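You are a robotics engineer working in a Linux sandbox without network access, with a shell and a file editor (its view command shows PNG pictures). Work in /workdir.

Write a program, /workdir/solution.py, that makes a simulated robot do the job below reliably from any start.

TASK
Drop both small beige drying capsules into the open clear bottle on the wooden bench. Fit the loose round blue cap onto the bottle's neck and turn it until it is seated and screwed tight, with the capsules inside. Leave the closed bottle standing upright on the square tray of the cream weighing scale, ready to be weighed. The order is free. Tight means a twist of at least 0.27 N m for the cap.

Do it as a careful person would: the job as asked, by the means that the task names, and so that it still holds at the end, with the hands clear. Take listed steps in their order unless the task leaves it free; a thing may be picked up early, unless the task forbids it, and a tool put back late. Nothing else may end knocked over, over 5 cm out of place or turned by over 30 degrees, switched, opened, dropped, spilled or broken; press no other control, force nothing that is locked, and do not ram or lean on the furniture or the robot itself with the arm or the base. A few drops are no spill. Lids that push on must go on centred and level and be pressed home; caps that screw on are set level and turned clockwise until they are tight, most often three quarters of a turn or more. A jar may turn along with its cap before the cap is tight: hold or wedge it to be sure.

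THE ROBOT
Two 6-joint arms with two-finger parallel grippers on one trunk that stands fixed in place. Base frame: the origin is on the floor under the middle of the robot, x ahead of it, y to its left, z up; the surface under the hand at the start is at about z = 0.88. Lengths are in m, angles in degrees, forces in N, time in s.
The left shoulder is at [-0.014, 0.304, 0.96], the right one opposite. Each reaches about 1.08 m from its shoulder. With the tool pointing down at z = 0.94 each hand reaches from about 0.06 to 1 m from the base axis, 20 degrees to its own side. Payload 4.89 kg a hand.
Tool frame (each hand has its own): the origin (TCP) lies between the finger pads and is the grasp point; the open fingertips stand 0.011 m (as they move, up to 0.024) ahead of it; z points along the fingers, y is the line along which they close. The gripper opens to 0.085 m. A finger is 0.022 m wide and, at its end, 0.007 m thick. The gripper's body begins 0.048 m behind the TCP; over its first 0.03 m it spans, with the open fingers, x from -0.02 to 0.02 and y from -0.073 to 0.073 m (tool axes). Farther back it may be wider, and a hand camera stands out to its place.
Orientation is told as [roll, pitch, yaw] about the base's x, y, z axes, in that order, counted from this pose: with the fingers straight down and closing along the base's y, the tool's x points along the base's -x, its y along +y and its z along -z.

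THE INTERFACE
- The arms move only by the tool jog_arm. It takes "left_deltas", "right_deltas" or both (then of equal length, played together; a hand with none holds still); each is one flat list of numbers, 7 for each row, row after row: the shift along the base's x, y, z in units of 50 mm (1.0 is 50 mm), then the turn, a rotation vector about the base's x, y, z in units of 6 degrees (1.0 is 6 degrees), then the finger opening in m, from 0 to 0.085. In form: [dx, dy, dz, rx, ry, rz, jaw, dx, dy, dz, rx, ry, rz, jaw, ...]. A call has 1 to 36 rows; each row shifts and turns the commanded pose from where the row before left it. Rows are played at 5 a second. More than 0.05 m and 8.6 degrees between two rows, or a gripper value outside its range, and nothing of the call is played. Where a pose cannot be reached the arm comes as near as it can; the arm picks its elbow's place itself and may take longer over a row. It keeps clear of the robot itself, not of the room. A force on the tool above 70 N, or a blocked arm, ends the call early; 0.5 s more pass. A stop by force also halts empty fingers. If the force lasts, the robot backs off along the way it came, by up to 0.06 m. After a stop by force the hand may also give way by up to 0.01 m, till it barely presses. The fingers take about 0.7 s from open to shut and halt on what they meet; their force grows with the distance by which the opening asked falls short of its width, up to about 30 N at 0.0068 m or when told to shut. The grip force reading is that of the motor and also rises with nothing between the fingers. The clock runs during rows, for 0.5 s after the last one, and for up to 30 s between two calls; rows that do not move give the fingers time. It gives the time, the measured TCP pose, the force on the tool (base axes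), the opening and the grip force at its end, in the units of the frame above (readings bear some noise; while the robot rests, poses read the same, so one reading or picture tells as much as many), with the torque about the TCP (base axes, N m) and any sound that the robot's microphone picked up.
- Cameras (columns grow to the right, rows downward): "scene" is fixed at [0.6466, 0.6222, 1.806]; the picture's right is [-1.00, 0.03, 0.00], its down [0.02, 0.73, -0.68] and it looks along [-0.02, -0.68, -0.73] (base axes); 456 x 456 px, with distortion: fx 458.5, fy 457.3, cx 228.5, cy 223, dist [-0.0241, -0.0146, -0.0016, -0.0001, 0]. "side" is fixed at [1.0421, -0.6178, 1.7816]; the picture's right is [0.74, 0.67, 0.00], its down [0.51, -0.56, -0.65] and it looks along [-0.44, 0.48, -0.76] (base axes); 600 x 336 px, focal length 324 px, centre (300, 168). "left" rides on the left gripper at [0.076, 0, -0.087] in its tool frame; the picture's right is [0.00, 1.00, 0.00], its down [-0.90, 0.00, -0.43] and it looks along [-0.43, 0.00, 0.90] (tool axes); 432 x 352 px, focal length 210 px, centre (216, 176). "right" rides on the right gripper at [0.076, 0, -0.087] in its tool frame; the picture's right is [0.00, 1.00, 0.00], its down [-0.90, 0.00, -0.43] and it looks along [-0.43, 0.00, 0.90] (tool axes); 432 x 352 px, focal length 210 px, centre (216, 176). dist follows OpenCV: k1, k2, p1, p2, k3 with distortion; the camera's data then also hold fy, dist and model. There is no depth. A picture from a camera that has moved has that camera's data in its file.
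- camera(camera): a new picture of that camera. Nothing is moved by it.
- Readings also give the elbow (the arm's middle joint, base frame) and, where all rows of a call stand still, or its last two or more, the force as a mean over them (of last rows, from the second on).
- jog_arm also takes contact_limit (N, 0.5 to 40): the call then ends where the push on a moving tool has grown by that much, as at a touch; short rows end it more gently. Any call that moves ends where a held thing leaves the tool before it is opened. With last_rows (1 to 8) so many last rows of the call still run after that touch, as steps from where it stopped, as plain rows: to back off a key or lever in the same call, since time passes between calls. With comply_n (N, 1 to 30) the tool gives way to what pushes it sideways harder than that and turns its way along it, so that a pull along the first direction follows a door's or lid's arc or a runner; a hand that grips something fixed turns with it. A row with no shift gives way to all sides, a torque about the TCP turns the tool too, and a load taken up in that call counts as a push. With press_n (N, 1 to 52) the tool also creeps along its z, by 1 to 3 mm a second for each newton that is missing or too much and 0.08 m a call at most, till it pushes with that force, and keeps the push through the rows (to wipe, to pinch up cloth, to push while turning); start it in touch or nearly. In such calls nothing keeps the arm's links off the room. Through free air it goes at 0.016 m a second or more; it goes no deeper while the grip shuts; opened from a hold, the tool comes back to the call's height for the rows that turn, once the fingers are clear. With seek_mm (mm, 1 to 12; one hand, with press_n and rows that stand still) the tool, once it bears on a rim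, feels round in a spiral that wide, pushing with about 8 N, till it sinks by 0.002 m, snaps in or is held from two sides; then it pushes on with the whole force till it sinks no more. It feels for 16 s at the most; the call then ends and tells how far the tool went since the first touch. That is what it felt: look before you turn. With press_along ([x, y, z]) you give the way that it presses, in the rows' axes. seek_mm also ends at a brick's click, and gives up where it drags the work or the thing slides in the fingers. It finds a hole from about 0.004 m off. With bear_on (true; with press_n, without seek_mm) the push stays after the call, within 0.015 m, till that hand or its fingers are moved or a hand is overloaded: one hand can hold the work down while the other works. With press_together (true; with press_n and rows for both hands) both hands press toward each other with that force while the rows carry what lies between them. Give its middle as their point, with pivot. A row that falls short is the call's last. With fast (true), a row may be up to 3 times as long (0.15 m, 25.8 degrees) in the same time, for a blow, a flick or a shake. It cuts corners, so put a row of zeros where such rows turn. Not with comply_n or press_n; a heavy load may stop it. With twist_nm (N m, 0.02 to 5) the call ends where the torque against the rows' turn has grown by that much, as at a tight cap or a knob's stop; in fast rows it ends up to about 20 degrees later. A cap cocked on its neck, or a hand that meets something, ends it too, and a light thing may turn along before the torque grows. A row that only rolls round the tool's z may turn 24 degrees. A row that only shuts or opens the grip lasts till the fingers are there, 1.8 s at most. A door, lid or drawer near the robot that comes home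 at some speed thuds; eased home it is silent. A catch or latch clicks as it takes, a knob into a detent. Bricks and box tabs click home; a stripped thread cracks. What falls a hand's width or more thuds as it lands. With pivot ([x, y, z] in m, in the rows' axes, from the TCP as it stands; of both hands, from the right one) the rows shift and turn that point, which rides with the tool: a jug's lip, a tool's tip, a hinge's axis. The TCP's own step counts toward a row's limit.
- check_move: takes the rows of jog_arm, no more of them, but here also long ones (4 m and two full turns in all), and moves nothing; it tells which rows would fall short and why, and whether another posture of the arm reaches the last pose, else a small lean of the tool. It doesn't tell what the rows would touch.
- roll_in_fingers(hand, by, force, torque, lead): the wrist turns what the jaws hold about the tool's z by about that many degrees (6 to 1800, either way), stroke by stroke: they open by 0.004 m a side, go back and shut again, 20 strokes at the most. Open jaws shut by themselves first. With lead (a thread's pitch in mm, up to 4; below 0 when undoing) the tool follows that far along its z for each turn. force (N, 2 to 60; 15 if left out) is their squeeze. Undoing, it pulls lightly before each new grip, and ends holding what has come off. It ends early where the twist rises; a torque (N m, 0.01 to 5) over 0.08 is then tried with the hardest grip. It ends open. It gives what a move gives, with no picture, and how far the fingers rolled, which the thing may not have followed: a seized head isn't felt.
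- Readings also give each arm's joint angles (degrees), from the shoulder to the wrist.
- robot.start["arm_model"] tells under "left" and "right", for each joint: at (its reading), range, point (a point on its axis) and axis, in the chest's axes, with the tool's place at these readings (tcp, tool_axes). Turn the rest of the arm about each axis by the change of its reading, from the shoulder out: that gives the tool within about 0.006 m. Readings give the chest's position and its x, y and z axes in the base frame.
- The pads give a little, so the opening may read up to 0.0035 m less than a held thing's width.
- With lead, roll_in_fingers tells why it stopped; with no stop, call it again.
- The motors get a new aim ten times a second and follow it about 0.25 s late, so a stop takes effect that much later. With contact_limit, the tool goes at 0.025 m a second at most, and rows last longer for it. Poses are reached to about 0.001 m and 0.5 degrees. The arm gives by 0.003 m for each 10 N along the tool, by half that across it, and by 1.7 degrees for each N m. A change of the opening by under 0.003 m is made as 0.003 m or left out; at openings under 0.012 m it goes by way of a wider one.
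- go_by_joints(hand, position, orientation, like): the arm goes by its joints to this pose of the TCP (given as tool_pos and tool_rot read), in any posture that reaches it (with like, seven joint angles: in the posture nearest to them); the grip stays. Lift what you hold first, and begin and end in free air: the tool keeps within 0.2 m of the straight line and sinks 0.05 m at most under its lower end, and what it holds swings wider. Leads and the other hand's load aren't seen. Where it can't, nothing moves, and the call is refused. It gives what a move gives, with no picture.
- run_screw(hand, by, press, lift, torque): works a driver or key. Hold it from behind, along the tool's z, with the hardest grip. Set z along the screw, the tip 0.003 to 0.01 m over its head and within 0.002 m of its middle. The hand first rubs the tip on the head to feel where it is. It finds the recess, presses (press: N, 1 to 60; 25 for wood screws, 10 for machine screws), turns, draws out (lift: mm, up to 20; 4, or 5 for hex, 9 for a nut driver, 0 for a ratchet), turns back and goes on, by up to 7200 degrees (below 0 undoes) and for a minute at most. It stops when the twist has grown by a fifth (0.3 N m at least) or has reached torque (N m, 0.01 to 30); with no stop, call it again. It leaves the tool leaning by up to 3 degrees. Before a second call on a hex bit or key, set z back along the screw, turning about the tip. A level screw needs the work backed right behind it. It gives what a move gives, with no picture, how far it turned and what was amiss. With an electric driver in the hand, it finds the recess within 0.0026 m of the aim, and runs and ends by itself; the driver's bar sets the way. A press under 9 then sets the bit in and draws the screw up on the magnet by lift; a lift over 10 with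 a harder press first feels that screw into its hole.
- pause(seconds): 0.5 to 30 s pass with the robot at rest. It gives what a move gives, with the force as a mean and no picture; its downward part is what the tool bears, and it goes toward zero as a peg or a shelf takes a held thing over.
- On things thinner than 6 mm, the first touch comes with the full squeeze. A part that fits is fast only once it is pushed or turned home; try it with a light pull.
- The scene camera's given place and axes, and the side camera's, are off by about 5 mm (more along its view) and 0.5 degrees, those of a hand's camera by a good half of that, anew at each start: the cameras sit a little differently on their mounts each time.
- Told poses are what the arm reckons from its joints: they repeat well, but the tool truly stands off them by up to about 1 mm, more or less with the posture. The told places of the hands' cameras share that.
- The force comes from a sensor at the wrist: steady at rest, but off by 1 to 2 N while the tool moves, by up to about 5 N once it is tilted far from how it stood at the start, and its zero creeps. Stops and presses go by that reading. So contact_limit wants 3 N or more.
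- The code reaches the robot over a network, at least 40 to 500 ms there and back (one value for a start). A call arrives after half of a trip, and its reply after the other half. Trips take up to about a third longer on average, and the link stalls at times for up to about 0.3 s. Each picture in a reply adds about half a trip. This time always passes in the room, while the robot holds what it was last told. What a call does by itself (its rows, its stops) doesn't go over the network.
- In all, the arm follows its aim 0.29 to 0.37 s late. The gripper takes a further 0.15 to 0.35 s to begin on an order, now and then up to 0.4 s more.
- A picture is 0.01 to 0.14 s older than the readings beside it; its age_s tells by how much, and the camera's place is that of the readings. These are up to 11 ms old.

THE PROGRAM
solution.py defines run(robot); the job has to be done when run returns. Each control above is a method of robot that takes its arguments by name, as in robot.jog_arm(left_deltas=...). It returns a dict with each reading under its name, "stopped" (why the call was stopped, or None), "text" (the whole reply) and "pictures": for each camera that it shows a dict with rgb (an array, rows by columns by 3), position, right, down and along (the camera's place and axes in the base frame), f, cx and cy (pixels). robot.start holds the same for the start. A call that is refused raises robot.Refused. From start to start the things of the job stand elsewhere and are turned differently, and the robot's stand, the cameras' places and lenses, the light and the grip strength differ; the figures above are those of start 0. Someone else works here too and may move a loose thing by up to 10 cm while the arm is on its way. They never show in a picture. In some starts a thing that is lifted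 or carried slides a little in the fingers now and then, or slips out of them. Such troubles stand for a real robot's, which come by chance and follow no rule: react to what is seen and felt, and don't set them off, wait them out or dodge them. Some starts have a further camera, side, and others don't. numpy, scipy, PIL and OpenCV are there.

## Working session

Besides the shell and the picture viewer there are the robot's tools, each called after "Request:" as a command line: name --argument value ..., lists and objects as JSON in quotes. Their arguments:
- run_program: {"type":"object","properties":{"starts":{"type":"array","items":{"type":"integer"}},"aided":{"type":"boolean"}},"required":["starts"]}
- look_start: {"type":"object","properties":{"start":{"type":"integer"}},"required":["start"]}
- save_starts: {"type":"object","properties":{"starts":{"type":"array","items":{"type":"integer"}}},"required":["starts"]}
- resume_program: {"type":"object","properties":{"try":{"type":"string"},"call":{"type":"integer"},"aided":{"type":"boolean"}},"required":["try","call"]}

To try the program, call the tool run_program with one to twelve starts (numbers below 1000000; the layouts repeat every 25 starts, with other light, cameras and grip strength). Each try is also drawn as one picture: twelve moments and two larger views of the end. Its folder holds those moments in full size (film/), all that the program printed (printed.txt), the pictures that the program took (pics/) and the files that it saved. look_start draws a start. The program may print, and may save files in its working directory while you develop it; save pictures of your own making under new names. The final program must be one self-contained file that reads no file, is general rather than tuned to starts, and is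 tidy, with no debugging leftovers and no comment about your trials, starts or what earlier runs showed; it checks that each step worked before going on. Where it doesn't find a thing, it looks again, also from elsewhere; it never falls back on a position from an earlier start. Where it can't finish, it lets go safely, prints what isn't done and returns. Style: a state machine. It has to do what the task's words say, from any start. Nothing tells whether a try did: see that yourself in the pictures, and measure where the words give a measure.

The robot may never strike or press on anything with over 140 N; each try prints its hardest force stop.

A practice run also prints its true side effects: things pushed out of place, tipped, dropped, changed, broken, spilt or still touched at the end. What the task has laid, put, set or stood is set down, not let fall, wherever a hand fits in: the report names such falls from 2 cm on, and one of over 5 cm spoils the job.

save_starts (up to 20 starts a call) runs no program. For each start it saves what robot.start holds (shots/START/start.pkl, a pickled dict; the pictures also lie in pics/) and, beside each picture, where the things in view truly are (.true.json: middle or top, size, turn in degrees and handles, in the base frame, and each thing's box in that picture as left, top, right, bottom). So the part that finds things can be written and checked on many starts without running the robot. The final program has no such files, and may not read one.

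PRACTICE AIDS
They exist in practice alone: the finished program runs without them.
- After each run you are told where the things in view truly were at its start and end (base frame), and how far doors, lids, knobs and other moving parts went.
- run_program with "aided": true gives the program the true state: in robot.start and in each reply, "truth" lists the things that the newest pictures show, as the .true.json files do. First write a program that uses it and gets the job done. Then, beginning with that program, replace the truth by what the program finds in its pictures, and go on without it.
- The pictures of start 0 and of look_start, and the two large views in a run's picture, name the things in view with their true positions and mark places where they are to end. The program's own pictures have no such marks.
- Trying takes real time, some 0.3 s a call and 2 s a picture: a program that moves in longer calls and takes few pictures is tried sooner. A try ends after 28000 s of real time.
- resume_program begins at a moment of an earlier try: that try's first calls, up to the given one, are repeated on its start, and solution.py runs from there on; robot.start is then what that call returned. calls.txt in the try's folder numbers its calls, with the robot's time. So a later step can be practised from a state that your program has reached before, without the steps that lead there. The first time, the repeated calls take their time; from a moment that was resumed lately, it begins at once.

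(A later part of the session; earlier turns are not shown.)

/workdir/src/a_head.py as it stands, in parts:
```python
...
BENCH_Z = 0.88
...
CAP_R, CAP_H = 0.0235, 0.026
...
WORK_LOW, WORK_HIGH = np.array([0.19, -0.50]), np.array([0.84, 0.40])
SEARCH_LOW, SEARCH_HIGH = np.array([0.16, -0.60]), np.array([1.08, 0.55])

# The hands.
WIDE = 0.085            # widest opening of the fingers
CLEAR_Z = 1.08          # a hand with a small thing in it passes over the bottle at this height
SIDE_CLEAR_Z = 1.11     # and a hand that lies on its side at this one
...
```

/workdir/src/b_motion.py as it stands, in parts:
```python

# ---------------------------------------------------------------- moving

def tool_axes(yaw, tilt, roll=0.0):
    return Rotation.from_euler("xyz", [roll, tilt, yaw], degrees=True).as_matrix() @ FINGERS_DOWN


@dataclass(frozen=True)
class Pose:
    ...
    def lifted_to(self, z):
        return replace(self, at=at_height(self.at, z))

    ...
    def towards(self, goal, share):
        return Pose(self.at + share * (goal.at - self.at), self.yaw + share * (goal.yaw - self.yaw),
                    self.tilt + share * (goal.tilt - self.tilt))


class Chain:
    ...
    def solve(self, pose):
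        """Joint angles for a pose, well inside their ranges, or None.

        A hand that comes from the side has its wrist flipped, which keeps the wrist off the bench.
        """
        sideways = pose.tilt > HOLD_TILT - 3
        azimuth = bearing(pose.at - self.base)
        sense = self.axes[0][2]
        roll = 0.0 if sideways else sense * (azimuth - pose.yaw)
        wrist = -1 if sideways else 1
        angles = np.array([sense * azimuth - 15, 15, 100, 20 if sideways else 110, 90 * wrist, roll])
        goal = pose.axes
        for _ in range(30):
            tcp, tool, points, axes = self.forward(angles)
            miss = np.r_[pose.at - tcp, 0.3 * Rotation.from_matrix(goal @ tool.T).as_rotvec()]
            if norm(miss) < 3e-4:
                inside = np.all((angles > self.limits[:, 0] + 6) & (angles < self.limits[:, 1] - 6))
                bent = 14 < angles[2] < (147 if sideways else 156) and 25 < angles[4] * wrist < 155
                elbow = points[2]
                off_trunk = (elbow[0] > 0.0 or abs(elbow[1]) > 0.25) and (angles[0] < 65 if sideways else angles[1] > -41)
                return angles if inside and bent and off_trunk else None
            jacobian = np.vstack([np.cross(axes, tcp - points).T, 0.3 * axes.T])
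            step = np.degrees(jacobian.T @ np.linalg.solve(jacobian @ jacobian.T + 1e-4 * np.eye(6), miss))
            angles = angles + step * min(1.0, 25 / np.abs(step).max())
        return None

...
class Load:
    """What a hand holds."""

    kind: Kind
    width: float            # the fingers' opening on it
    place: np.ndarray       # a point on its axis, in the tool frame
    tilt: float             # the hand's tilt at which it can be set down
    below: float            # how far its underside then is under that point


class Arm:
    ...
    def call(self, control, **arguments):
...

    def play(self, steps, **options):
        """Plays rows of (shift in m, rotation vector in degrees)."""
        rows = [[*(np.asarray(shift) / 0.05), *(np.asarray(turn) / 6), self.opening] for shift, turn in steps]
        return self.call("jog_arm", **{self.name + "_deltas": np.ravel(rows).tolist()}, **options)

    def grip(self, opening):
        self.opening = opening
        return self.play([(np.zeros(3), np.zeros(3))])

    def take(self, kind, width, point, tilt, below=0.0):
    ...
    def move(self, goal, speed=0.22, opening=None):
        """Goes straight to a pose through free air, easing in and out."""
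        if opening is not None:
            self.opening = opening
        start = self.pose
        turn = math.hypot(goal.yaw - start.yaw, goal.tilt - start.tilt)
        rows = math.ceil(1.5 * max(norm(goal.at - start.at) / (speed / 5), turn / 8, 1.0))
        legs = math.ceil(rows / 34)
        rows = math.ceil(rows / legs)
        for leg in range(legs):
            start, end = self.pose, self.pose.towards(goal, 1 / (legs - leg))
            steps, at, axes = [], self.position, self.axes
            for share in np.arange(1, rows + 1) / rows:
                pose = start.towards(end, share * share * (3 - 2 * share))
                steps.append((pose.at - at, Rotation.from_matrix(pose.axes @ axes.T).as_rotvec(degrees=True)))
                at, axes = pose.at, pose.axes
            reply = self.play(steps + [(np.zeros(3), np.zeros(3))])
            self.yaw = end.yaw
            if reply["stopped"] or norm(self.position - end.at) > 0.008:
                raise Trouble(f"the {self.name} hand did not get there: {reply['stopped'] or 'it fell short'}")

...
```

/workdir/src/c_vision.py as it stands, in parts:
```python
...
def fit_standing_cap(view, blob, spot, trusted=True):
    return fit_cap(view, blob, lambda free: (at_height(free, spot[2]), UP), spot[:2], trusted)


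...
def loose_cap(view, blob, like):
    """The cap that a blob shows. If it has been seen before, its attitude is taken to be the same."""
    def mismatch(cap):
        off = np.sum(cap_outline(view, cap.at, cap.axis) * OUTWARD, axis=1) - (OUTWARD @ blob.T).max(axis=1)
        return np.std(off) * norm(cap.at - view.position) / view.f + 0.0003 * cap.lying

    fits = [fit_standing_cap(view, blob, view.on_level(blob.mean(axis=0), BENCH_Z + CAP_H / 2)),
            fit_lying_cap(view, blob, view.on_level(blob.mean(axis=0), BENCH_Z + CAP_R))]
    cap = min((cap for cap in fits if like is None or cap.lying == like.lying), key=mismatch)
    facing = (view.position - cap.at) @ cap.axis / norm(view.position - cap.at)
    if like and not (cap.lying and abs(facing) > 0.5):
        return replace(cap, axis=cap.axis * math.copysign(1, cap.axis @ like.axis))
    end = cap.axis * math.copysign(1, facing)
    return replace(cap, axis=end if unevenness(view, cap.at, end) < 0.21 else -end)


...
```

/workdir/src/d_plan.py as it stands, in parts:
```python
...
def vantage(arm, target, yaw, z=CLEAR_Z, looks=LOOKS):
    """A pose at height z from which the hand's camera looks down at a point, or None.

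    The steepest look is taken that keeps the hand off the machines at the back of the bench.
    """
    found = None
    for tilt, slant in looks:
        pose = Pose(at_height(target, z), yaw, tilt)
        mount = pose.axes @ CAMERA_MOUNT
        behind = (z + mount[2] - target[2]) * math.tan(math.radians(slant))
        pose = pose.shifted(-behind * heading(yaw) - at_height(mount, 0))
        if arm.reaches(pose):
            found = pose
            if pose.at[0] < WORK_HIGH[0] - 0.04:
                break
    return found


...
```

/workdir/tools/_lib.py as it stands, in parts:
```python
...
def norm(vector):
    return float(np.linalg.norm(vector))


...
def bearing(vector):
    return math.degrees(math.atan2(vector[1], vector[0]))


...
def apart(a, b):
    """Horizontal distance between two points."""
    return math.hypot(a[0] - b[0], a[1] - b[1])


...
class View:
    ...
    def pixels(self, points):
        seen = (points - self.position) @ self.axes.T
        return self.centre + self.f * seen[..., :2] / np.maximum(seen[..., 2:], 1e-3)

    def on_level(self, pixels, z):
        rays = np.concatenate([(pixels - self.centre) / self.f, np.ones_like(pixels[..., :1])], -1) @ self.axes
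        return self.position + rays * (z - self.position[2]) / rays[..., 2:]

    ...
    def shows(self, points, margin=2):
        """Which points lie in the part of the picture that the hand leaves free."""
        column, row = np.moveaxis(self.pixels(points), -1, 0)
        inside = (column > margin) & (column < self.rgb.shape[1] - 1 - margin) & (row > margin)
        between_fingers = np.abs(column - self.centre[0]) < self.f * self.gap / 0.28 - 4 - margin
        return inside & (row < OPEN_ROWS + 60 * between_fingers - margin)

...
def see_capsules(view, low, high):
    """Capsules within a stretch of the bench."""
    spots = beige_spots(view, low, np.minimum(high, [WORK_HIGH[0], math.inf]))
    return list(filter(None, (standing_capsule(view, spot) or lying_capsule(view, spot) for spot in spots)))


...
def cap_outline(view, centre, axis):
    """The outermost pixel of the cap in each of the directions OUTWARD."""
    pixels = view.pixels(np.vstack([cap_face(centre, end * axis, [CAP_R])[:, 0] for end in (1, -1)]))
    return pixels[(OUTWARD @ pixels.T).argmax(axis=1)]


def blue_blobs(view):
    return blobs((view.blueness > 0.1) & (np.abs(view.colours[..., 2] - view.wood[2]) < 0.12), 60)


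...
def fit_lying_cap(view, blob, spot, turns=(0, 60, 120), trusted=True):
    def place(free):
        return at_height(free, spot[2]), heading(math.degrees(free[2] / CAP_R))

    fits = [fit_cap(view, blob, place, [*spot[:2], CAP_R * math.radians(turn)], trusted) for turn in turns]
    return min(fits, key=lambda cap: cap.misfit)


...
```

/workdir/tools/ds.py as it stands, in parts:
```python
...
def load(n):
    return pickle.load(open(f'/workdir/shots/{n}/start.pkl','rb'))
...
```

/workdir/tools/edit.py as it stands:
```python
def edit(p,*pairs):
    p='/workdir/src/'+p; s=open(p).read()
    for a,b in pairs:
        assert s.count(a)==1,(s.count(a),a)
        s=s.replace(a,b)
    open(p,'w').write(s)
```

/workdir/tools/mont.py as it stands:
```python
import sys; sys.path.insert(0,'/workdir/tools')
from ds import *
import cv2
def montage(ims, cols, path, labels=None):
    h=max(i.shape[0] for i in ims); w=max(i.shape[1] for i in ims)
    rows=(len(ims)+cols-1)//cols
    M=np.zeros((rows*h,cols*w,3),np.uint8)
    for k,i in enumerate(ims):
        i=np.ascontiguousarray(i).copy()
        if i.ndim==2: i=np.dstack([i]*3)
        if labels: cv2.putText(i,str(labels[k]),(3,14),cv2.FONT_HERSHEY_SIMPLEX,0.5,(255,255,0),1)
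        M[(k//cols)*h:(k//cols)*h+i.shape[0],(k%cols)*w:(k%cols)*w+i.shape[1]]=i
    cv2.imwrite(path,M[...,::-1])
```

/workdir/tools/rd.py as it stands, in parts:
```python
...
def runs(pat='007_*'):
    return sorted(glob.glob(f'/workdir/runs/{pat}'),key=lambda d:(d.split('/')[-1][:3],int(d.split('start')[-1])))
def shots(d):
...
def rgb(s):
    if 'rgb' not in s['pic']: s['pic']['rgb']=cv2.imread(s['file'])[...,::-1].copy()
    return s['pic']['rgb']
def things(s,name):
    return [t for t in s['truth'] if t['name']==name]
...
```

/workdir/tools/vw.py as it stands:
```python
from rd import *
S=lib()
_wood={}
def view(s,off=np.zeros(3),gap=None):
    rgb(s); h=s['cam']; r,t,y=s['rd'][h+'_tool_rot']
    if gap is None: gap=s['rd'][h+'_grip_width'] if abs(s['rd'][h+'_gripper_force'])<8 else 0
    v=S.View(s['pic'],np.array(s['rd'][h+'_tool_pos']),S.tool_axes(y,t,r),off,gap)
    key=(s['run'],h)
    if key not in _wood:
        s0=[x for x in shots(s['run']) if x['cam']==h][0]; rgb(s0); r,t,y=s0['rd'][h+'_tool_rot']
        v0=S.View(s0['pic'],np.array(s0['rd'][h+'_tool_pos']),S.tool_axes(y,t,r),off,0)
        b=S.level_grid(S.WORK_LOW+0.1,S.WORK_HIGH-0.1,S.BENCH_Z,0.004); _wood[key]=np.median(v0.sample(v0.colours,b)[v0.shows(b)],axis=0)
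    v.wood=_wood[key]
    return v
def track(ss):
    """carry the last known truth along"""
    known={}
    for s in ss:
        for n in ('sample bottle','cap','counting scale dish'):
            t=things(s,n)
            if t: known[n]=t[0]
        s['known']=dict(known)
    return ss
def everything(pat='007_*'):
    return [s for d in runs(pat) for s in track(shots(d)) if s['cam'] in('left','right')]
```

```bash
cd /workdir && cat >> tools/rd.py <<'E'
def at_call(run,n):
    d='/workdir/runs/'+run
    log=pickle.load(open(d+'/rec.pkl','rb'))
    idx=[i for i,e in enumerate(log) if e['call']=='camera']
    ss=[s for s in shots(d) if s['tag']!='start']
    s=ss[idx.index(n)]; s['job']=log[n].get('job'); return s
E
python3 - <<'E'
import sys; sys.path.insert(0,'tools')
from vw import *
np.set_printoptions(precision=4,suppress=True,linewidth=200)
ims=[]
for n in (181,204,304):
    s=at_call('014_start5',n); v=view(s,s['job']['off'][s['cam']]); im=rgb(s).copy()
    print(n,s['job']['off'],[(t['name'],t['centre']) for t in s['truth'] if t['name'] in('cap','sample bottle')])
    for b in S.blue_blobs(v):
        spot=v.on_level(b.mean(0),S.BENCH_Z+S.CAP_H/2); print(' blob',len(b),spot,v.shows(spot,6),b.mean(0))
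        if n<300:
            c=S.fit_lying_cap(v,b,v.on_level(b.mean(0),S.BENCH_Z+S.CAP_R)); print('  ',c)
            cv2.polylines(im,[np.rint(S.cap_outline(v,c.at,c.axis)).astype(np.int32)],True,(255,0,0))
    ims.append(im)
cv2.imwrite('view/a.png',np.hstack(ims)[...,::-1])
E
python3 tools/tl.py 014_start5 292,306 | cut -c1-200;  python3 tools/tl.py 014_start5 334,346 | cut -c1-200
```

```text
181 {'left': array([ 0.0011, -0.0005, -0.0045]), 'right': array([ 0.0016, -0.0007, -0.0006])} [('sample bottle', [0.366, 0.167, 0.948]), ('cap', [0.561, 0.218, 0.904])]
 blob 2163 [0.5784 0.2104 0.893 ] True [220.994  156.5377]
   Drum(kind=Kind(name='cap', radius=0.0235, height=0.026, opening=0.068, rise=0.001, lean=-30, lead=0.018), at=array([0.5615, 0.2174, 0.9035]), axis=array([0.9418, 0.3363, 0.    ]), misfit=np.float64(0.0009076131452572079))
204 {'left': array([ 0.0011, -0.0005, -0.0045]), 'right': array([ 0.0016, -0.0007, -0.0006])} [('sample bottle', [0.366, 0.167, 0.948]), ('cap', [0.561, 0.218, 0.904])]
 blob 2257 [0.5772 0.2109 0.893 ] True [221.1183 155.0753]
   Drum(kind=Kind(name='cap', radius=0.0235, height=0.026, opening=0.068, rise=0.001, lean=-30, lead=0.018), at=array([0.5612, 0.2176, 0.9035]), axis=array([0.9358, 0.3527, 0.    ]), misfit=np.float64(0.0007232073916639651))
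304 {'left': array([ 0.0011, -0.0005, -0.0045]), 'right': array([ 0.0016, -0.0007, -0.0006])} [('sample bottle', [0.626, 0.201, 0.914]), ('cap', [0.685, 0.214, 0.913])]
 blob 700 [0.7455 0.2217 0.893 ] True [219.3543 227.3257]
292 survey CAM l desicca[625. 201. 892.] sample [626. 201. 914.] desicca[584. 192. 893.]
293 survey l  [ 550.2  149.5 1260.1] [-0.1  0.1 -0.1] w85.1 F [-0.2 -0.3 -0.1] Tz0.00  
294 survey CAM l desicca[625. 201. 892.] sample [626. 201. 914.] desicca[584. 192. 893.] cap[685. 214. 913.]
295 stand_up/inspect/use/park l  [ 360.1  500.7 1200. ] [ 0.1 -0.1 -0.1] w85.1 F [ 0.2 -0.2 -0.5] Tz0.00  
296 stand_up/inspect r  [ 664.8  195.1 1080.3] [  0.2 -14.8  45. ] w84.8 F [-0.4 -0.2  0. ] Tz-0.01  
297 stand_up/inspect/spot CAM r desicca[625. 201. 892.] sample [626. 201. 914.] desicca[584. 192. 893.] cap[685. 214. 913.]
298 stand_up/pick r  [ 627.   199.6 1080. ] [  0.  -18.1  13.7] w84.8 F [-0.1  0.8  1.2] Tz-0.05  
299 stand_up/pick/close_in r {'contact_limit': 5} [626.9 201.7 977.2] [  0.  -18.1  13.8] w84.8 F [0.2 0.4 1. ] Tz-0.02  
300 stand_up/pick/spot CAM r desicca[625. 201. 892.] sample [626. 201. 914.] desicca[584. 192. 893.] cap[685. 214. 913.]
301 stand_up/pick r  [ 626.6  202.1 1080.4] [  0.  -18.1  13.8] w84.8 F [0.2 0.7 0.3] Tz-0.04  
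302 stand_up/pick r  [ 622.5  213.  1079.9] [  0.2 -18.1   1.6] w84.8 F [-0.3  0.2  1.1] Tz-0.01  
303 stand_up/pick/close_in r {'contact_limit': 5} [622.7 213.5 976.7] [  0.2 -18.1   1.6] w84.8 F [-0.7  1.   0.9] Tz-0.04  
304 stand_up/pick/spot CAM r desicca[625. 201. 892.] sample [626. 201. 914.] desicca[584. 192. 893.] cap[685. 214. 913.]
305 stand_up/pick/close_in r {'contact_limit': 5} [623.  210.3 941.7] [  0.1 -18.1   1.7] w84.8 F [-0.5  0.7  0.8] Tz-0.05  stopped in row 9 (right hand): the force on the tool changed by as much as w
306 recover r {'seconds': 2} [622.9 210.9 942.5] [  0.1 -18.1   1.2] w84.8 F [-0.3  0.4  1.1] Tz-0.03  
334 stand_up/pick/close_in l {'contact_limit': 5} [629.3 199.  977.5] [  -0.1  -18.4 -164.2] w85.1 F [ 0.7  0.6 -0.3] Tz0.05  
335 stand_up/pick/spot CAM l desicca[625. 201. 892.] sample [626. 201. 914.] desicca[584. 193. 893.] cap[685. 214. 913.]
336 stand_up/pick/close_in l {'contact_limit': 5} [629.4 201.5 917.4] [  -0.1  -18.4 -164.2] w85.1 F [ 0.4  0.6 -0.3] Tz0.03  
337 stand_up/pick l  [629.6 201.5 917.5] [  -0.1  -18.4 -164.2] w68.3 F [ 0.6  0.5 -0.3] Tz0.02  
338 stand_up l  [ 629.   201.7 1079.2] [  -0.1  -18.3 -164.2] w68.3 F [ 0.2 -0.3 -3.4] Tz0.00 [-0.   0.   2.6] 
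339 stand_up l  [ 601.9  157.5 1080.8] [  0.1 -17.9 -65.8] w68.3 F [ 0.  -0.4 -3.5] Tz-0.01 [-0.   0.   2.6] 
340 stand_up l  [ 601.4  157.2 1079.6] [  1.1  71.8 -64.5] w68.3 F [ 1.5  0.3 -2.5] Tz0.22 [-0.   0.   2.6] 
341 stand_up/set_down l  [600.7 157.5 975.7] [ -0.4  71.8 -65.9] w68.3 F [ 0.9  0.1 -1.7] Tz0.11 [-0.   0.   2.6] 
342 stand_up/set_down l {'contact_limit': 4} [601.3 157.2 952.5] [ -0.2  71.9 -65.7] w68.3 F [ 1.  -0.6  1.1] Tz0.14 [-0.   0.   2.6] stopped in row 14 (left hand): the force on the tool changed by as
343 stand_up/set_down l  [601.3 157.2 952.5] [ -0.2  71.9 -65.7] w85.1 F [1.2 0.1 0.7] Tz0.16  
344 stand_up l  [ 600.9  157.8 1079.7] [ -0.1  71.8 -65.7] w85.1 F [0.9 0.1 0.4] Tz0.12  
345 stand_up l  [ 600.6  157.6 1079.9] [  0.2   0.  -65.5] w85.1 F [ 0.6  0.1 -0.1] Tz0.00  
346 stand_up/inspect l  [ 620.6  149.1 1080.2] [ -0.1  -0.1 -25.7] w85.1 F [ 0.  -0.2 -0.3] Tz0.00  
```

View /workdir/view/a.png

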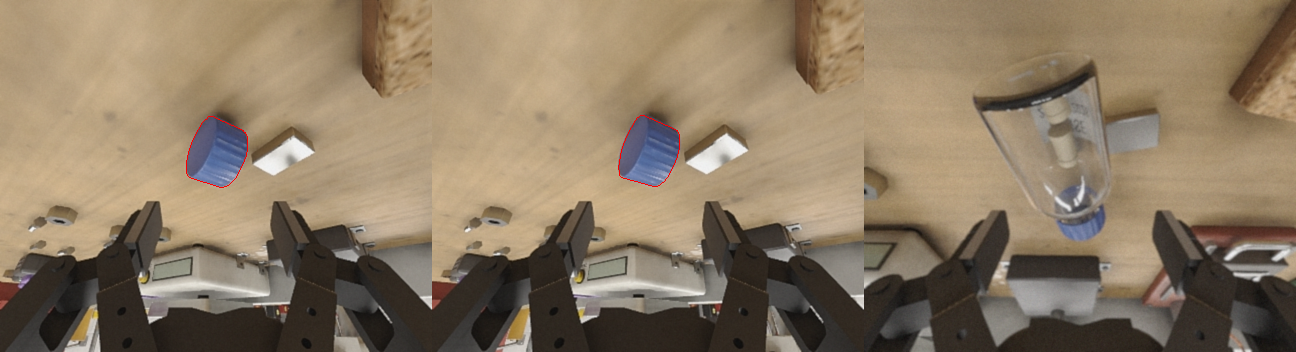

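```bash
cd /workdir && python3 tools/tl.py 014_start5 140,182 | cut -c1-130 | grep -v close_in; python3 - <<'E'
import sys; sys.path.insert(0,'tools')
from vw import *
np.set_printoptions(precision=4,suppress=True,linewidth=200)
ims=[]
log=pickle.load(open('runs/014_start5/rec.pkl','rb'))
for n in [i for i,e in enumerate(log) if e['call']=='camera' and 140<i<182 and 'stand_up' in e['tag']]:
    s=at_call('014_start5',n); v=view(s,s['job']['off'][s['cam']]); im=cv2.resize(rgb(s),None,fx=3,fy=3,interpolation=cv2.INTER_CUBIC)
    for b in S.blue_blobs(v)[:1]:
        fits=[S.fit_lying_cap(v,b,v.on_level(b.mean(0),S.BENCH_Z+S.CAP_R),[t]) for t in (0,30,60,90,120,150)]
        print(n,[(round(S.bearing(c.axis))%180,round(c.misfit*1e3,2)) for c in fits],things(s,'cap')[0]['centre'])
        c=min(fits[::2],key=lambda c:c.misfit)
        cv2.polylines(im,[np.rint(3*S.cap_outline(v,c.at,c.axis)+1).astype(np.int32)],True,(255,0,0))
        x,y=(3*b.mean(0)).astype(int); ims.append(im[y-130:y+130,x-130:x+130])
cv2.imwrite('view/a.png',np.vstack([np.hstack(ims[:4]),np.hstack(ims[-4:])])[...,::-1])
E
```

```text
140 recover r {'seconds': 2} [365.3 165.9 938.6] [  -0.3   78.4 -130.1] w69.3 F [-7.3  0.8  0.9] Tz-0.87 [-57.2   0.   12.7] 
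141 recover l  [444.2 239.9 989.1] [  0.3 -16.8 -10. ] w85.1 F [ 0.8  0.4 -0.6] Tz-0.05  
142 recover/withdraw l  [ 443.7  239.7 1080. ] [ -0.2 -16.9  -9.9] w85.1 F [ 0.5  0.2 -0.7] Tz-0.04  
143 survey/let_go_of_bottle/park l  [ 360.2  499.7 1200.4] [0. 0. 0.] w85.1 F [ 0.3  0.1 -0.6] Tz-0.01  
144 survey/let_go_of_bottle r  [365.2 165.8 938.6] [  -0.2   78.4 -130.1] w85.1 F [-7.4  0.9  0.3] Tz-0.90  
145 survey/let_go_of_bottle/withdraw r  [321.8 113.7 952.6] [  -0.3   78.4 -130.1] w85.1 F [-7.1  0.4  0.6] Tz-0.82  
146 survey/let_go_of_bottle/withdraw r  [ 321.3  113.6 1110.4] [  -0.3   78.3 -130.1] w85.1 F [-6.7  0.7 -0.5] Tz-0.80  
147 survey/use/park r  [ 560.3 -450.3 1159.6] [  0.1  77.8 179.9] w85.1 F [-5.6  4.3  2.7] Tz-0.60  
148 survey l  [ 421.1  250.8 1199.6] [  0.2   0.  -25. ] w85.1 F [ 0.4  0.4 -0.3] Tz0.00  
149 survey CAM l desicca[364. 176. 924.] sample [366. 167. 948.] desicca[364. 170. 900.] cap[550. 211. 893.]
150 stand_up/inspect l  [ 557.2  207.8 1080.3] [ -0.3   0.1 -23.2] w68.3 F [ 0.2 -0.1 -0.4] Tz0.01  
151 stand_up/inspect/spot CAM l desicca[364. 176. 924.] sample [366. 167. 948.] desicca[364. 170. 900.] cap[550. 211. 893.]
152 stand_up/pick l  [ 541.8  215.  1079.6] [  0.2 -29.8 -30.2] w68.3 F [ 0.6  0.  -0.2] Tz-0.06  
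154 stand_up/pick/spot CAM l desicca[364. 176. 924.] sample [366. 167. 948.] desicca[364. 170. 900.] cap[550. 211. 893.]
156 stand_up/pick l  [542.2 214.6 908.7] [  0.  -29.9 -30.1] w46.9 F [ 0.4 -0.5 -0.3] Tz-0.02  
157 stand_up l  [ 542.2  215.2 1079. ] [  0.  -29.9 -30.1] w46.9 F [-0.1 -0.5 -1.1] Tz0.00 [ 0.1  0.  18.1] 
158 stand_up l  [ 575.   224.3 1080.3] [  0.  -30.2  18. ] w46.9 F [-0.4 -0.2  0. ] Tz-0.02 [ 0.1  0.  18.1] 
159 stand_up l  [ 574.7  224.2 1080.3] [ 0.8 60.  18.9] w46.5 F [ 0.3  0.2 -0.7] Tz0.02 [ 0.1  0.  18.1] 
160 stand_up/set_down l  [574.7 224.3 936.5] [-0.2 60.  18.1] w46.5 F [ 0.8  0.8 -0.3] Tz0.08 [ 0.1  0.  18.1] 
161 stand_up/set_down l {'contact_limit': 4} [574.8 224.5 912.3] [-0.2 60.  18.1] w46.5 F [0.7 0.4 0.8] Tz0.06 [ 0.1  0.  18.1] st
162 stand_up/set_down l  [574.8 224.5 912.3] [-0.2 60.  18.1] w68.3 F [ 0.4  0.2 -0.2] Tz0.03  
163 stand_up l  [ 575.   224.8 1080.1] [-0.2 60.  18.1] w68.3 F [ 0.2  0.1 -0.7] Tz0.01  
164 stand_up l  [ 575.1  224.5 1080.6] [ 0.   0.2 18.4] w68.3 F [ 0.3 -0.3 -0.2] Tz0.00  
165 stand_up/inspect l  [ 569.6  215.  1079.7] [  0.   0. -22.] w68.3 F [ 0.8  0.2 -0.5] Tz0.01  
166 stand_up/inspect/spot CAM l desicca[364. 176. 924.] sample [366. 167. 948.] desicca[364. 170. 900.] cap[561. 218. 904.]
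167 stand_up/pick l  [ 552.   215.3 1079.5] [  0.1 -30.3  17. ] w68.3 F [ 0.  -0.1 -0.1] Tz-0.02  
169 stand_up/pick/spot CAM l desicca[364. 176. 924.] sample [366. 167. 948.] desicca[364. 170. 900.] cap[561. 218. 904.]
170 stand_up/pick l  [ 551.9  215.2 1080.8] [  0.1 -30.3  17. ] w68.3 F [ 0.3 -0.4 -0.3] Tz0.00  
171 stand_up/pick l  [ 557.7  224.1 1079.8] [ -0.2 -29.7 -46.2] w68.3 F [ 0.1 -0.2 -1.2] Tz-0.03  
173 stand_up/pick/spot CAM l desicca[364. 176. 924.] sample [366. 167. 948.] desicca[364. 170. 900.] cap[561. 218. 904.]
174 stand_up/pick l  [ 557.2  224.1 1079.7] [  0.3 -30.  -46.4] w68.3 F [ 0.2  0.5 -0.9] Tz-0.07  
175 stand_up/pick l  [ 553.5  214.8 1079.8] [ -0.3 -29.8  20.2] w68.3 F [-0.1  0.2 -0.3] Tz-0.03  
177 stand_up/pick/spot CAM l desicca[364. 176. 924.] sample [366. 167. 948.] desicca[364. 170. 900.] cap[561. 218. 904.]
178 stand_up/pick l  [ 553.4  214.7 1080.3] [  0.3 -29.9  19.9] w68.3 F [-0.2  0.1 -0.5] Tz-0.02  
179 stand_up/pick l  [ 555.3  223.7 1080.4] [ -0.2 -29.8 -39.7] w68.3 F [-0.2 -0.3 -0.5] Tz-0.02  
181 stand_up/pick/spot CAM l desicca[364. 176. 924.] sample [366. 167. 948.] desicca[364. 170. 900.] cap[561. 218. 904.]
182 recover r {'seconds': 2} [ 560.2 -450.2 1159.7] [  0.1  77.8 179.9] w85.1 F [-5.2  4.9  2.5] Tz-0.69  
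151 [(4, np.float64(2.0)), (5, np.float64(1.98)), (61, np.float64(2.14)), (118, np.float64(2.13)), (131, np.float64(2.04)), (156, np.float64(2.03))] [0.55, 0.211, 0.893]
154 [(40, np.float64(1.97)), (36, np.float64(1.97)), (79, np.float64(1.83)), (79, np.float64(1.83)), (79, np.float64(1.83)), (163, np.float64(2.05))] [0.55, 0.211, 0.893]
166 [(15, np.float64(1.39)), (15, np.float64(1.39)), (15, np.float64(1.39)), (15, np.float64(1.39)), (15, np.float64(1.39)), (15, np.float64(1.39))] [0.561, 0.218, 0.904]
169 [(139, np.float64(0.9)), (26, np.float64(1.29)), (27, np.float64(1.29)), (27, np.float64(1.29)), (139, np.float64(0.9)), (139, np.float64(0.9))] [0.561, 0.218, 0.904]
173 [(20, np.float64(0.82)), (20, np.float64(0.82)), (20, np.float64(0.82)), (100, np.float64(1.62)), (20, np.float64(0.82)), (139, np.float64(1.56))] [0.561, 0.218, 0.904]
177 [(138, np.float64(1.01)), (26, np.float64(1.33)), (26, np.float64(1.33)), (27, np.float64(1.33)), (140, np.float64(1.01)), (138, np.float64(1.01))] [0.561, 0.218, 0.904]
181 [(20, np.float64(0.91)), (20, np.float64(0.91)), (20, np.float64(0.91)), (108, np.float64(1.42)), (108, np.float64(1.42)), (132, np.float64(1.44))] [0.561, 0.218, 0.904]
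```

View /workdir/view/a.png

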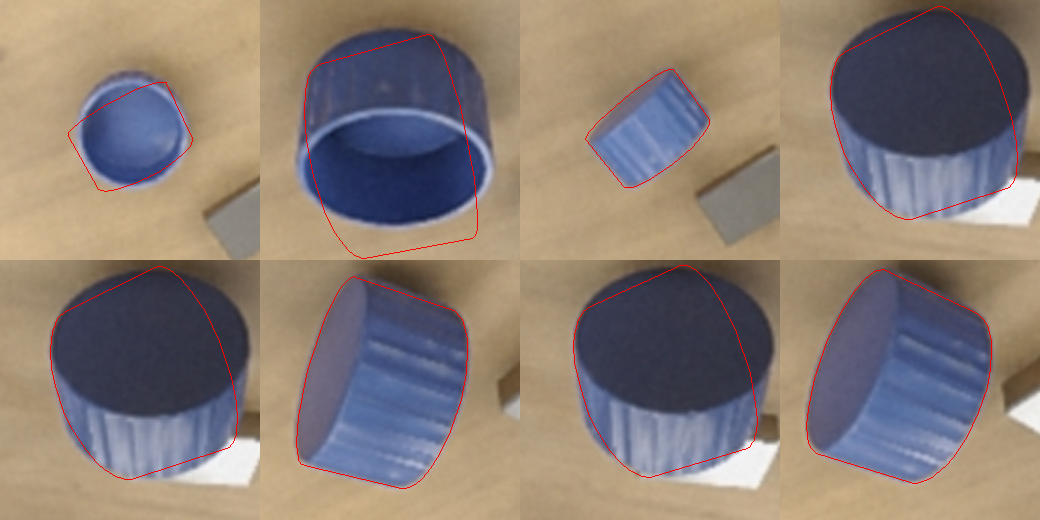

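```bash
cd /workdir && cat > /tmp/fp.py <<'E'
import sys; sys.path.insert(0,'tools')
from vw import *
np.set_printoptions(precision=3,suppress=True,linewidth=200)
ims=[];labs=[];tp=0;tpl=0;res=[]
for pat in sys.argv[1:]:
  for d in runs(pat):
    for s in shots(d):
        if s['cam'] not in('left','right') or not (s['tag']=='survey' or 'inspect/spot' in s['tag']): continue
        if s['tag']=='survey' and len(res)%1: continue
        T=[np.array(t['centre']) for t in s['truth'] if 'desic' in t['name']]
        B=[np.array(t['centre']) for t in s['truth'] if 'bottle' in t['name']]
        v=view(s)
        for c in S.see_capsules(v,S.SEARCH_LOW,S.SEARCH_HIGH):
            true=any(S.apart(c.at,t)<0.015 for t in T)
            if not true and any(S.apart(c.at,b)<0.05 for b in B): continue
            x,y=v.pixels(c.at).astype(int); im=cv2.copyMakeBorder(rgb(s),30,30,30,30,0)[max(y,0):y+60,max(x,0):x+60]
            res.append(dict(name=d[-11:]+s['name'],tag=s['tag'],true=true,lying=c.lying,at=c.at,misfit=c.misfit,im=im.copy(),dist=S.norm(c.at-v.position),file=s['file']))
        s['pic'].pop('rgb',None)
pickle.dump(res,open('/tmp/fp_%s.pkl'%sys.argv[1][:3],'wb'))
E
(timeout 560 python3 /tmp/fp.py '013_*' '012_*' &  timeout 560 python3 /tmp/fp.py '014_*'; wait); python3 - <<'E'
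import pickle,collections,numpy as np,cv2
R=pickle.load(open('/tmp/fp_013.pkl','rb'))+pickle.load(open('/tmp/fp_014.pkl','rb'))
print(collections.Counter((r['tag']=='survey',r['true'],bool(r['lying'])) for r in R))
F=[r for r in R if not r['true']]; seen=[];U=[]
for r in F:
    k=(r['name'].split(':')[0],tuple(np.round(r['at'][:2]/0.03)),r['tag']=='survey',r['lying'])
    if k in seen: continue
    seen.append(k);U.append(r)
U+=[r for r in R if r['true'] and r['lying']][::3][:12]
ims=[]
for r in U:
    im=cv2.resize(r['im'],(160,160),interpolation=cv2.INTER_CUBIC)
    cv2.putText(im,'%s %s %s %.1f'%('T' if r['true'] else 'F','ly' if r['lying'] else 'up','s' if r['tag']=='survey' else 'i',r['misfit']*1e3),(2,12),0,0.42,(255,0,0));cv2.putText(im,'%s %.2f %.2f'%(r['name'][-8:-2],*r['at'][:2]),(2,154),0,0.42,(255,0,0)); ims.append(im)
while len(ims)%8: ims.append(ims[0]*0)
cv2.imwrite('/workdir/view/a.png',np.vstack([np.hstack(ims[i:i+8]) for i in range(0,len(ims),8)])[...,::-1])
E
```

```text
Counter({(True, True, False): 154, (False, True, False): 75, (False, True, True): 38, (True, False, True): 11, (True, False, False): 8, (False, False, False): 4, (True, True, True): 3})
```

View /workdir/view/a.png

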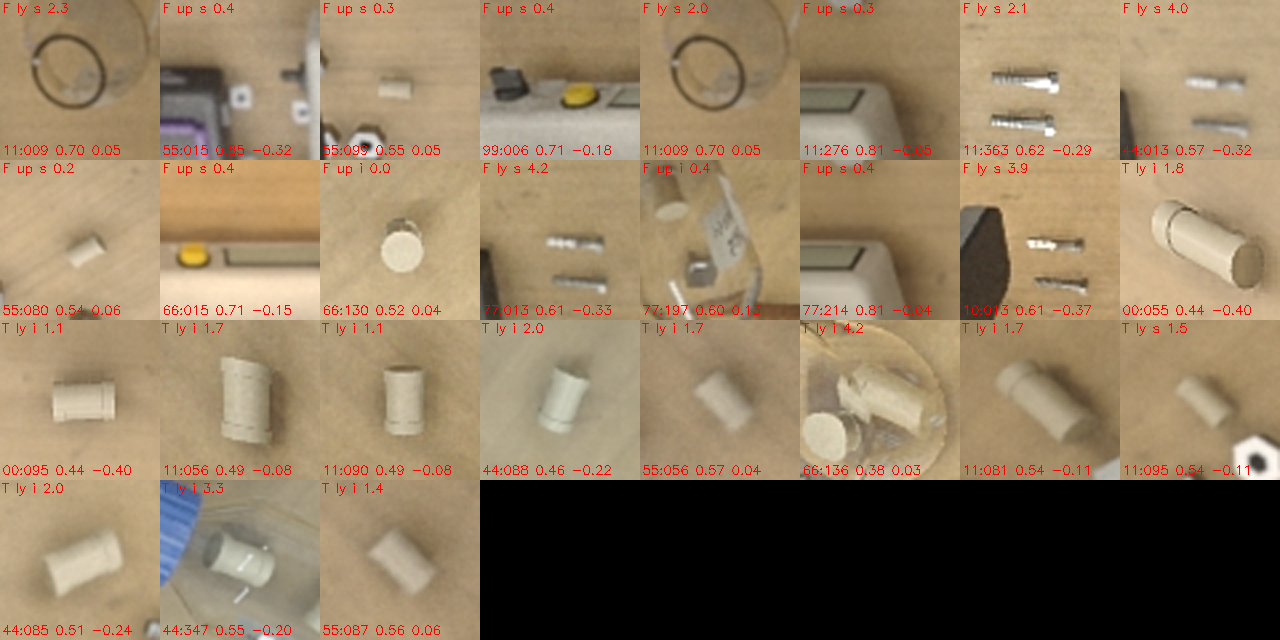

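```bash
cd /workdir && cat runs/014_start6/printed.txt | head; python3 tools/tl.py 014_start6 60,125 | cut -c1-200 | grep -v 'park\|sight_bo'
```

```text
Could not pick up a capsule: the left hand did not get there: it fell short.
DROP capsule [0.31 0.14 1.05]
Could not drop the capsule into the bottle: the capsule slipped out of the fingers.
Could not pick up a capsule: it is no longer where it was.
Could not pick up a capsule: it has fallen over.
Could not pick up a capsule: the fingers closed to 12 mm, which is not the capsule.
Could not pick up a capsule: the left hand did not get there: it fell short.
Could not pick up a capsule: the left hand did not get there: it fell short.
Not done: 1 of the capsules did not get into the bottle; the cap is not on the bottle; the bottle does not stand on the tray.
surv find_tray pick_caps pick_caps drop_caps pick_caps surv pick_caps stan_up stan_up pick_caps drop_caps surv pick_caps surv pick_caps surv pick_caps cpu 17
62 pick_capsule/pick_upright/inspect r  [ 720.3 -146.1 1079.7] [-0.1  0.2 22.5] w45.2 F [0.  1.2 1.4] Tz0.02  
63 _capsule/pick_upright/inspect/spot CAM r desicca[ 278. -373.  895.] sample [370.  18. 948.] desicca[247. 127. 889.]
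64 pick_capsule/pick_upright/inspect r  [ 713.8 -140.5 1079.9] [ 0.   0.1 82.3] w45.2 F [0.  0.5 0.9] Tz0.00  
65 _capsule/pick_upright/inspect/spot CAM r desicca[ 278. -373.  895.] sample [370.  18. 948.] desicca[247. 127. 889.]
66 pick_capsule/pick_upright/inspect r  [ 718.9 -153.5 1080. ] [  0.   -0.1 -37.1] w45.2 F [-0.4  0.6  0. ] Tz-0.02  
67 _capsule/pick_upright/inspect/spot CAM r desicca[ 278. -373.  895.] sample [370.  18. 948.] desicca[247. 127. 889.]
68 pick_capsule/pick_upright/inspect r  [ 720.1 -146.  1080. ] [ 0.  -0.1 22.3] w45.2 F [ 0.1 -0.4  0.5] Tz0.01  
69 _capsule/pick_upright/inspect/spot CAM r desicca[ 278. -373.  895.] sample [370.  18. 948.] desicca[247. 127. 889.]
70 recover r {'seconds': 2} [ 720.1 -146.  1080. ] [ 0.  -0.1 22.3] w45.2 F [ 0.  -0.5  0.7] Tz0.01  
71 recover l  [ 360.4  499.9 1199.7] [-0.1  0.   0. ] w84.7 F [ 0.3 -0.2 -1.4] Tz-0.02  
72 recover r  [ 720.1 -146.  1080. ] [ 0.  -0.1 22.3] w68.4 F [-0.1  0.   0.5] Tz0.00  
73 survey r  [ 688.6 -158.5 1200.2] [ 0.  -0.2 22.3] w85.1 F [ 0.   1.  -0.4] Tz-0.01  
74 survey CAM r desicca[ 278. -373.  895.] sample [370.  18. 948.] desicca[247. 127. 889.]
76 survey l  [ 339.8  149.7 1260.1] [-0.1  0.   0. ] w84.7 F [ 0.4 -0.2 -0.2] Tz-0.02  
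77 survey CAM l desicca[ 278. -373.  895.] sample [370.  18. 948.] desicca[247. 127. 889.] cap[430. 134. 893.]
81 pick_capsule/pick_upright/inspect r  [ 252.3  135.6 1080. ] [ 0.4  0.3 50.2] w45.2 F [0.  0.4 0.5] Tz-0.01  
82 _capsule/pick_upright/inspect/spot CAM r desicca[ 278. -373.  895.] sample [370.  18. 948.] desicca[247. 127. 889.] cap[430. 134. 893.]
83 recover r {'seconds': 2} [ 252.5  135.5 1080. ] [ 0.5  0.3 50.2] w45.2 F [0.2 0.2 0.4] Tz-0.01  
84 recover l  [ 359.9  499.4 1200.3] [0.1 0.  0. ] w84.7 F [ 1.3 -0.3 -0.1] Tz0.00  
85 recover r  [ 252.5  135.5 1080. ] [ 0.5  0.3 50.2] w68.4 F [0.  0.1 0.5] Tz-0.01  
87 stand_up/inspect l  [ 252.8  122.6 1079.8] [  0.2   0.2 -50. ] w44.8 F [ 0.9  0.5 -0.6] Tz0.00  
88 stand_up/inspect/spot CAM l desicca[ 278. -373.  895.] sample [370.  18. 948.] desicca[247. 127. 889.] cap[430. 134. 893.]
89 stand_up/pick l  [ 256.5  132.3 1079.9] [  -0.5  -30.2 -155.7] w44.8 F [-0.1 -1.1 -1.4] Tz-0.08  
90 stand_up/pick/close_in l {'contact_limit': 5} [257.2 131.4 955.5] [  -0.5  -30.2 -155.7] w44.8 F [ 0.  -1.1 -1.9] Tz-0.09  
91 stand_up/pick/close_in l {'contact_limit': 5} [257.2 132.7 908.8] [  -0.5  -30.2 -155.7] w44.8 F [ 0.3 -0.6 -1.8] Tz-0.05  
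92 stand_up/pick l  [257.1 132.9 909. ] [  -0.5  -30.1 -155.7] w18.2 F [ 0.2 -0.7 -1.3] Tz-0.07  
93 stand_up l  [ 256.9  133.3 1080.6] [   0.4  -30.3 -156.1] w18.2 F [-0.4 -1.3 -2.2] Tz-0.08 [-0.2  0.  22.1] 
94 stand_up l  [ 523.8   21.3 1079.6] [  0.  -29.7 -79.2] w18.2 F [ 1.6  0.6 -1.1] Tz-0.12 [-0.2  0.  22.1] 
95 stand_up l  [ 523.6   20.9 1079.9] [ -0.4  59.6 -79.8] w18.2 F [ 3.5 -0.9  0.9] Tz0.41 [-0.2  0.  22.1] 
96 stand_up/set_down l  [523.6  21.3 929.9] [ -0.4  59.6 -79.8] w18.2 F [ 2.3 -1.1  2.2] Tz0.29 [-0.2  0.  22.1] 
97 stand_up/set_down l {'contact_limit': 4} [524.   21.1 906.6] [ -0.4  59.7 -79.8] w18.2 F [ 3.2 -0.4  2.7] Tz0.38 [-0.2  0.  22.1] stopped in row 14 (left hand): the force on the tool changed by as 
98 stand_up/set_down l  [524.   21.1 906.6] [ -0.4  59.7 -79.8] w45.6 F [ 3.1 -0.7  2.1] Tz0.37  
99 stand_up l  [ 523.6   20.8 1080. ] [  0.5  59.9 -79.1] w45.6 F [ 2.5 -1.6  0.7] Tz0.28  
100 stand_up l  [ 523.4   21.1 1080.2] [  0.    0.2 -79.4] w45.6 F [ 0.8 -0.5 -0.1] Tz0.00  
101 stand_up/inspect l  [ 527.1   35.  1080.2] [  0.1  -0.2 -39.9] w45.6 F [0.8 0.1 0.3] Tz0.00  
102 stand_up/inspect/spot CAM l
106 pick_capsule/pick_upright/inspect r  [ 525.9   48.  1079.7] [ 0.1 -0.1 45.2] w45.2 F [-0.1  0.7  0.5] Tz-0.01  
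107 _capsule/pick_upright/inspect/spot CAM r
108 pick_capsule/pick_upright/pick r  [ 521.1   41.1 1080.3] [ 0.1 -0.2 45.2] w45.2 F [-0.3  1.1 -0.1] Tz-0.01  
109 pick_capsule/pick_upright/pick r  [520.7  40.8 959.1] [ 0.1  0.  44.7] w45.2 F [-0.5  0.9  0.2] Tz0.00  
110 ick_capsule/pick_upright/pick/spot CAM r
111 capsule/pick_upright/pick/close_in r {'contact_limit': 5} [520.6  41.5 913.9] [ 0.1  0.  44.7] w45.2 F [-0.1  0.6  0.2] Tz0.01  
112 pick_capsule/pick_upright/pick r  [520.5  41.5 914. ] [ 0.1  0.  44.7] w19.8 F [-0.2  0.7  0.2] Tz0.01  
116 drop_capsule r  [ 370.5   18.7 1061.9] [-0.1  0.3 50. ] w19.8 F [0.2 0.8 0.8] Tz-0.01 [ 0.5 -0.  19. ] 
117 drop_capsule/check_mouth CAM r desicca[ 278. -373.  895.] sample [370.  18. 948.] desicca[ 370.   18. 1043.] cap[430. 134. 893.]
118 drop_capsule r {'contact_limit': 4} [ 370.8   18.7 1043.9] [-0.1  0.3 50. ] w19.8 F [-0.7  0.7  0.2] Tz0.01 [ 0.5 -0.  19. ] 
119 drop_capsule r  [ 370.8   18.7 1043.9] [-0.1  0.3 50. ] w33.8 F [-0.4  0.4  0.3] Tz0.01  
120 drop_capsule r  [ 370.8   18.7 1079.9] [-0.1  0.3 50. ] w33.8 F [-0.4  0.3  0.3] Tz-0.03  
121 drop_capsule r  [ 394.8   47.8 1080. ] [ 0.3 -0.3 50. ] w33.8 F [-0.3  0.5  0.9] Tz-0.02  
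122 drop_capsule CAM r desicca[ 278. -373.  895.] sample [370.  18. 948.] desicca[371.  17. 900.] cap[430. 134. 893.]
124 survey l  [ 354.    37.4 1199.8] [ -0.1  -0.2 -49.9] w85.1 F [0.1 0.  0.5] Tz0.00  
125 survey CAM l desicca[ 278. -373.  895.] sample [370.  18. 948.] desicca[371.  17. 900.] cap[430. 134. 893.]
```

```bash
cd /workdir && cp -r src exp/src_v2 && PYTHONPATH=tools python3 - <<'E'
from edit import edit
edit('a_head.py',
("""SEARCH_LOW, SEARCH_HIGH = np.array([0.16, -0.60]), np.array([1.08, 0.55])
""","""SEARCH_LOW, SEARCH_HIGH = np.array([0.16, -0.60]), np.array([1.08, 0.55])
MACHINES_X = 0.80       # from here on, tall machines stand at the back of the bench
"""),
("""CLEAR_Z = 1.08 ""","""HAND_LENGTH = 0.31      # from the TCP to the back of the wrist
CLEAR_Z = 1.08 """))
edit('b_motion.py',
("""                elbow = points[2]
                off_trunk = (elbow[0] > 0.0 or abs(elbow[1]) > 0.25) and (angles[0] < 65 if sideways else angles[1] > -41)
                return angles if inside and bent and off_trunk else None
""","""                off_trunk = points[2][0] > 0.0 or abs(points[2][1]) > 0.23
                off_other_arm = angles[0] < (65 if sideways else 59)
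                return angles if inside and bent and off_trunk and off_other_arm else None
"""),
("""    def play(self, steps, **options):
        \"\"\"Plays rows of (shift in m, rotation vector in degrees).\"\"\"
        rows = [[*(np.asarray(shift) / 0.05), *(np.asarray(turn) / 6), self.opening] for shift, turn in steps]
        return self.call("jog_arm", **{self.name + "_deltas": np.ravel(rows).tolist()}, **options)
""","""    def play(self, steps, control="jog_arm", **options):
        \"\"\"Plays rows of (shift in m, rotation vector in degrees).\"\"\"
        rows = [[*(np.asarray(shift) / 0.05), *(np.asarray(turn) / 6), self.opening] for shift, turn in steps]
        return self.call(control, **{self.name + "_deltas": np.ravel(rows).tolist()}, **options)

    def steps_through(self, poses):
        \"\"\"The rows that lead from where the hand is through some poses.\"\"\"
        steps, at, axes = [], self.position, self.axes
        for pose in poses:
            steps.append((pose.at - at, Rotation.from_matrix(pose.axes @ axes.T).as_rotvec(degrees=True)))
            at, axes = pose.at, pose.axes
        return steps

    def can_descend_to(self, goal):
        \"\"\"Whether the robot finds the way over to a pose and down to it free of its own body.\"\"\"
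        way = [self.pose.towards(goal, share).lifted_to(CLEAR_Z) for share in (0, 0.25, 0.5, 0.75, 1)]
        return "fall short" not in self.play(self.steps_through(way + [goal]), "check_move")["text"]
"""),
("""            steps, at, axes = [], self.position, self.axes
            for share in np.arange(1, rows + 1) / rows:
                pose = start.towards(end, share * share * (3 - 2 * share))
                steps.append((pose.at - at, Rotation.from_matrix(pose.axes @ axes.T).as_rotvec(degrees=True)))
                at, axes = pose.at, pose.axes
            reply = self.play(steps + [(np.zeros(3), np.zeros(3))])
""","""            way = [start.towards(end, share * share * (3 - 2 * share)) for share in np.arange(1, rows + 1) / rows]
            reply = self.play(self.steps_through(way) + [STILL])
"""),
("""        return self.play([(np.zeros(3), np.zeros(3))])
""","""        self.play([STILL])
"""),
("""# ---------------------------------------------------------------- moving

""","""
# ---------------------------------------------------------------- moving

STILL = (np.zeros(3), np.zeros(3))      # a row that does not move


"""),
("""    tilt: float             # the hand's tilt at which it can be set down
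""","""    tilt: float             # the hand's tilt when it took it, at which it can be set down again
"""))
edit('c_vision.py',
('''    """The cap that a blob shows. If it has been seen before, its attitude is taken to be the same."""
''','''    """The cap that a blob shows. If it has just been seen on one of its ends, it is taken to be so still."""
'''),
("""    fits = [fit_standing_cap(view, blob, view.on_level(blob.mean(axis=0), BENCH_Z + CAP_H / 2)),
            fit_lying_cap(view, blob, view.on_level(blob.mean(axis=0), BENCH_Z + CAP_R))]
    cap = min((cap for cap in fits if like is None or cap.lying == like.lying), key=mismatch)
    facing = (view.position - cap.at) @ cap.axis / norm(view.position - cap.at)
    if like and not (cap.lying and abs(facing) > 0.5):
        return replace(cap, axis=cap.axis * math.copysign(1, cap.axis @ like.axis))
    end = cap.axis * math.copysign(1, facing)
""","""    standing = fit_standing_cap(view, blob, view.on_level(blob.mean(axis=0), BENCH_Z + CAP_H / 2))
    if like:
        return replace(standing, axis=like.axis)
    cap = min(standing, fit_lying_cap(view, blob, view.on_level(blob.mean(axis=0), BENCH_Z + CAP_R)), key=mismatch)
    end = cap.axis * math.copysign(1, (view.position - cap.at) @ cap.axis)
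"""))
edit('d_plan.py',("if pose.at[0] < WORK_HIGH[0] - 0.04:","if pose.at[0] < MACHINES_X:"))
E
grep -n "like" src/c_vision.py src/e_job.py
```

```text
src/c_vision.py:60:        rays = np.concatenate([(pixels - self.centre) / self.f, np.ones_like(pixels[..., :1])], -1) @ self.axes
src/c_vision.py:110:    return np.dstack([x, y, np.full_like(x, z)])
src/c_vision.py:249:    like = (beige(shades) & view.shows(grid)).astype(np.float32)
src/c_vision.py:250:    score = cv2.blur(like, (7, 7)) - round_about(like, 0.020 / step, 16).mean(axis=0)
src/c_vision.py:378:def loose_cap(view, blob, like):
src/c_vision.py:385:    if like:
src/c_vision.py:386:        return replace(standing, axis=like.axis)
src/c_vision.py:392:def see_caps(view, low, high, like=None):
src/c_vision.py:395:    caps = [loose_cap(view, blob, like) for blob, spot in spots if within(spot, low, high) and view.shows(spot, 6)]
src/e_job.py:334:    def see(self, kind, view, low, high, like=None):
src/e_job.py:338:        found = see_capsules(view, low, high) if kind is CAPSULE else see_caps(view, low, high, like)
src/e_job.py:445:    def spot(self, arm, thing, like=None):
src/e_job.py:447:        seen = self.see(thing.kind, arm.eye.look(), *around(thing.at, 0.12), like)
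```

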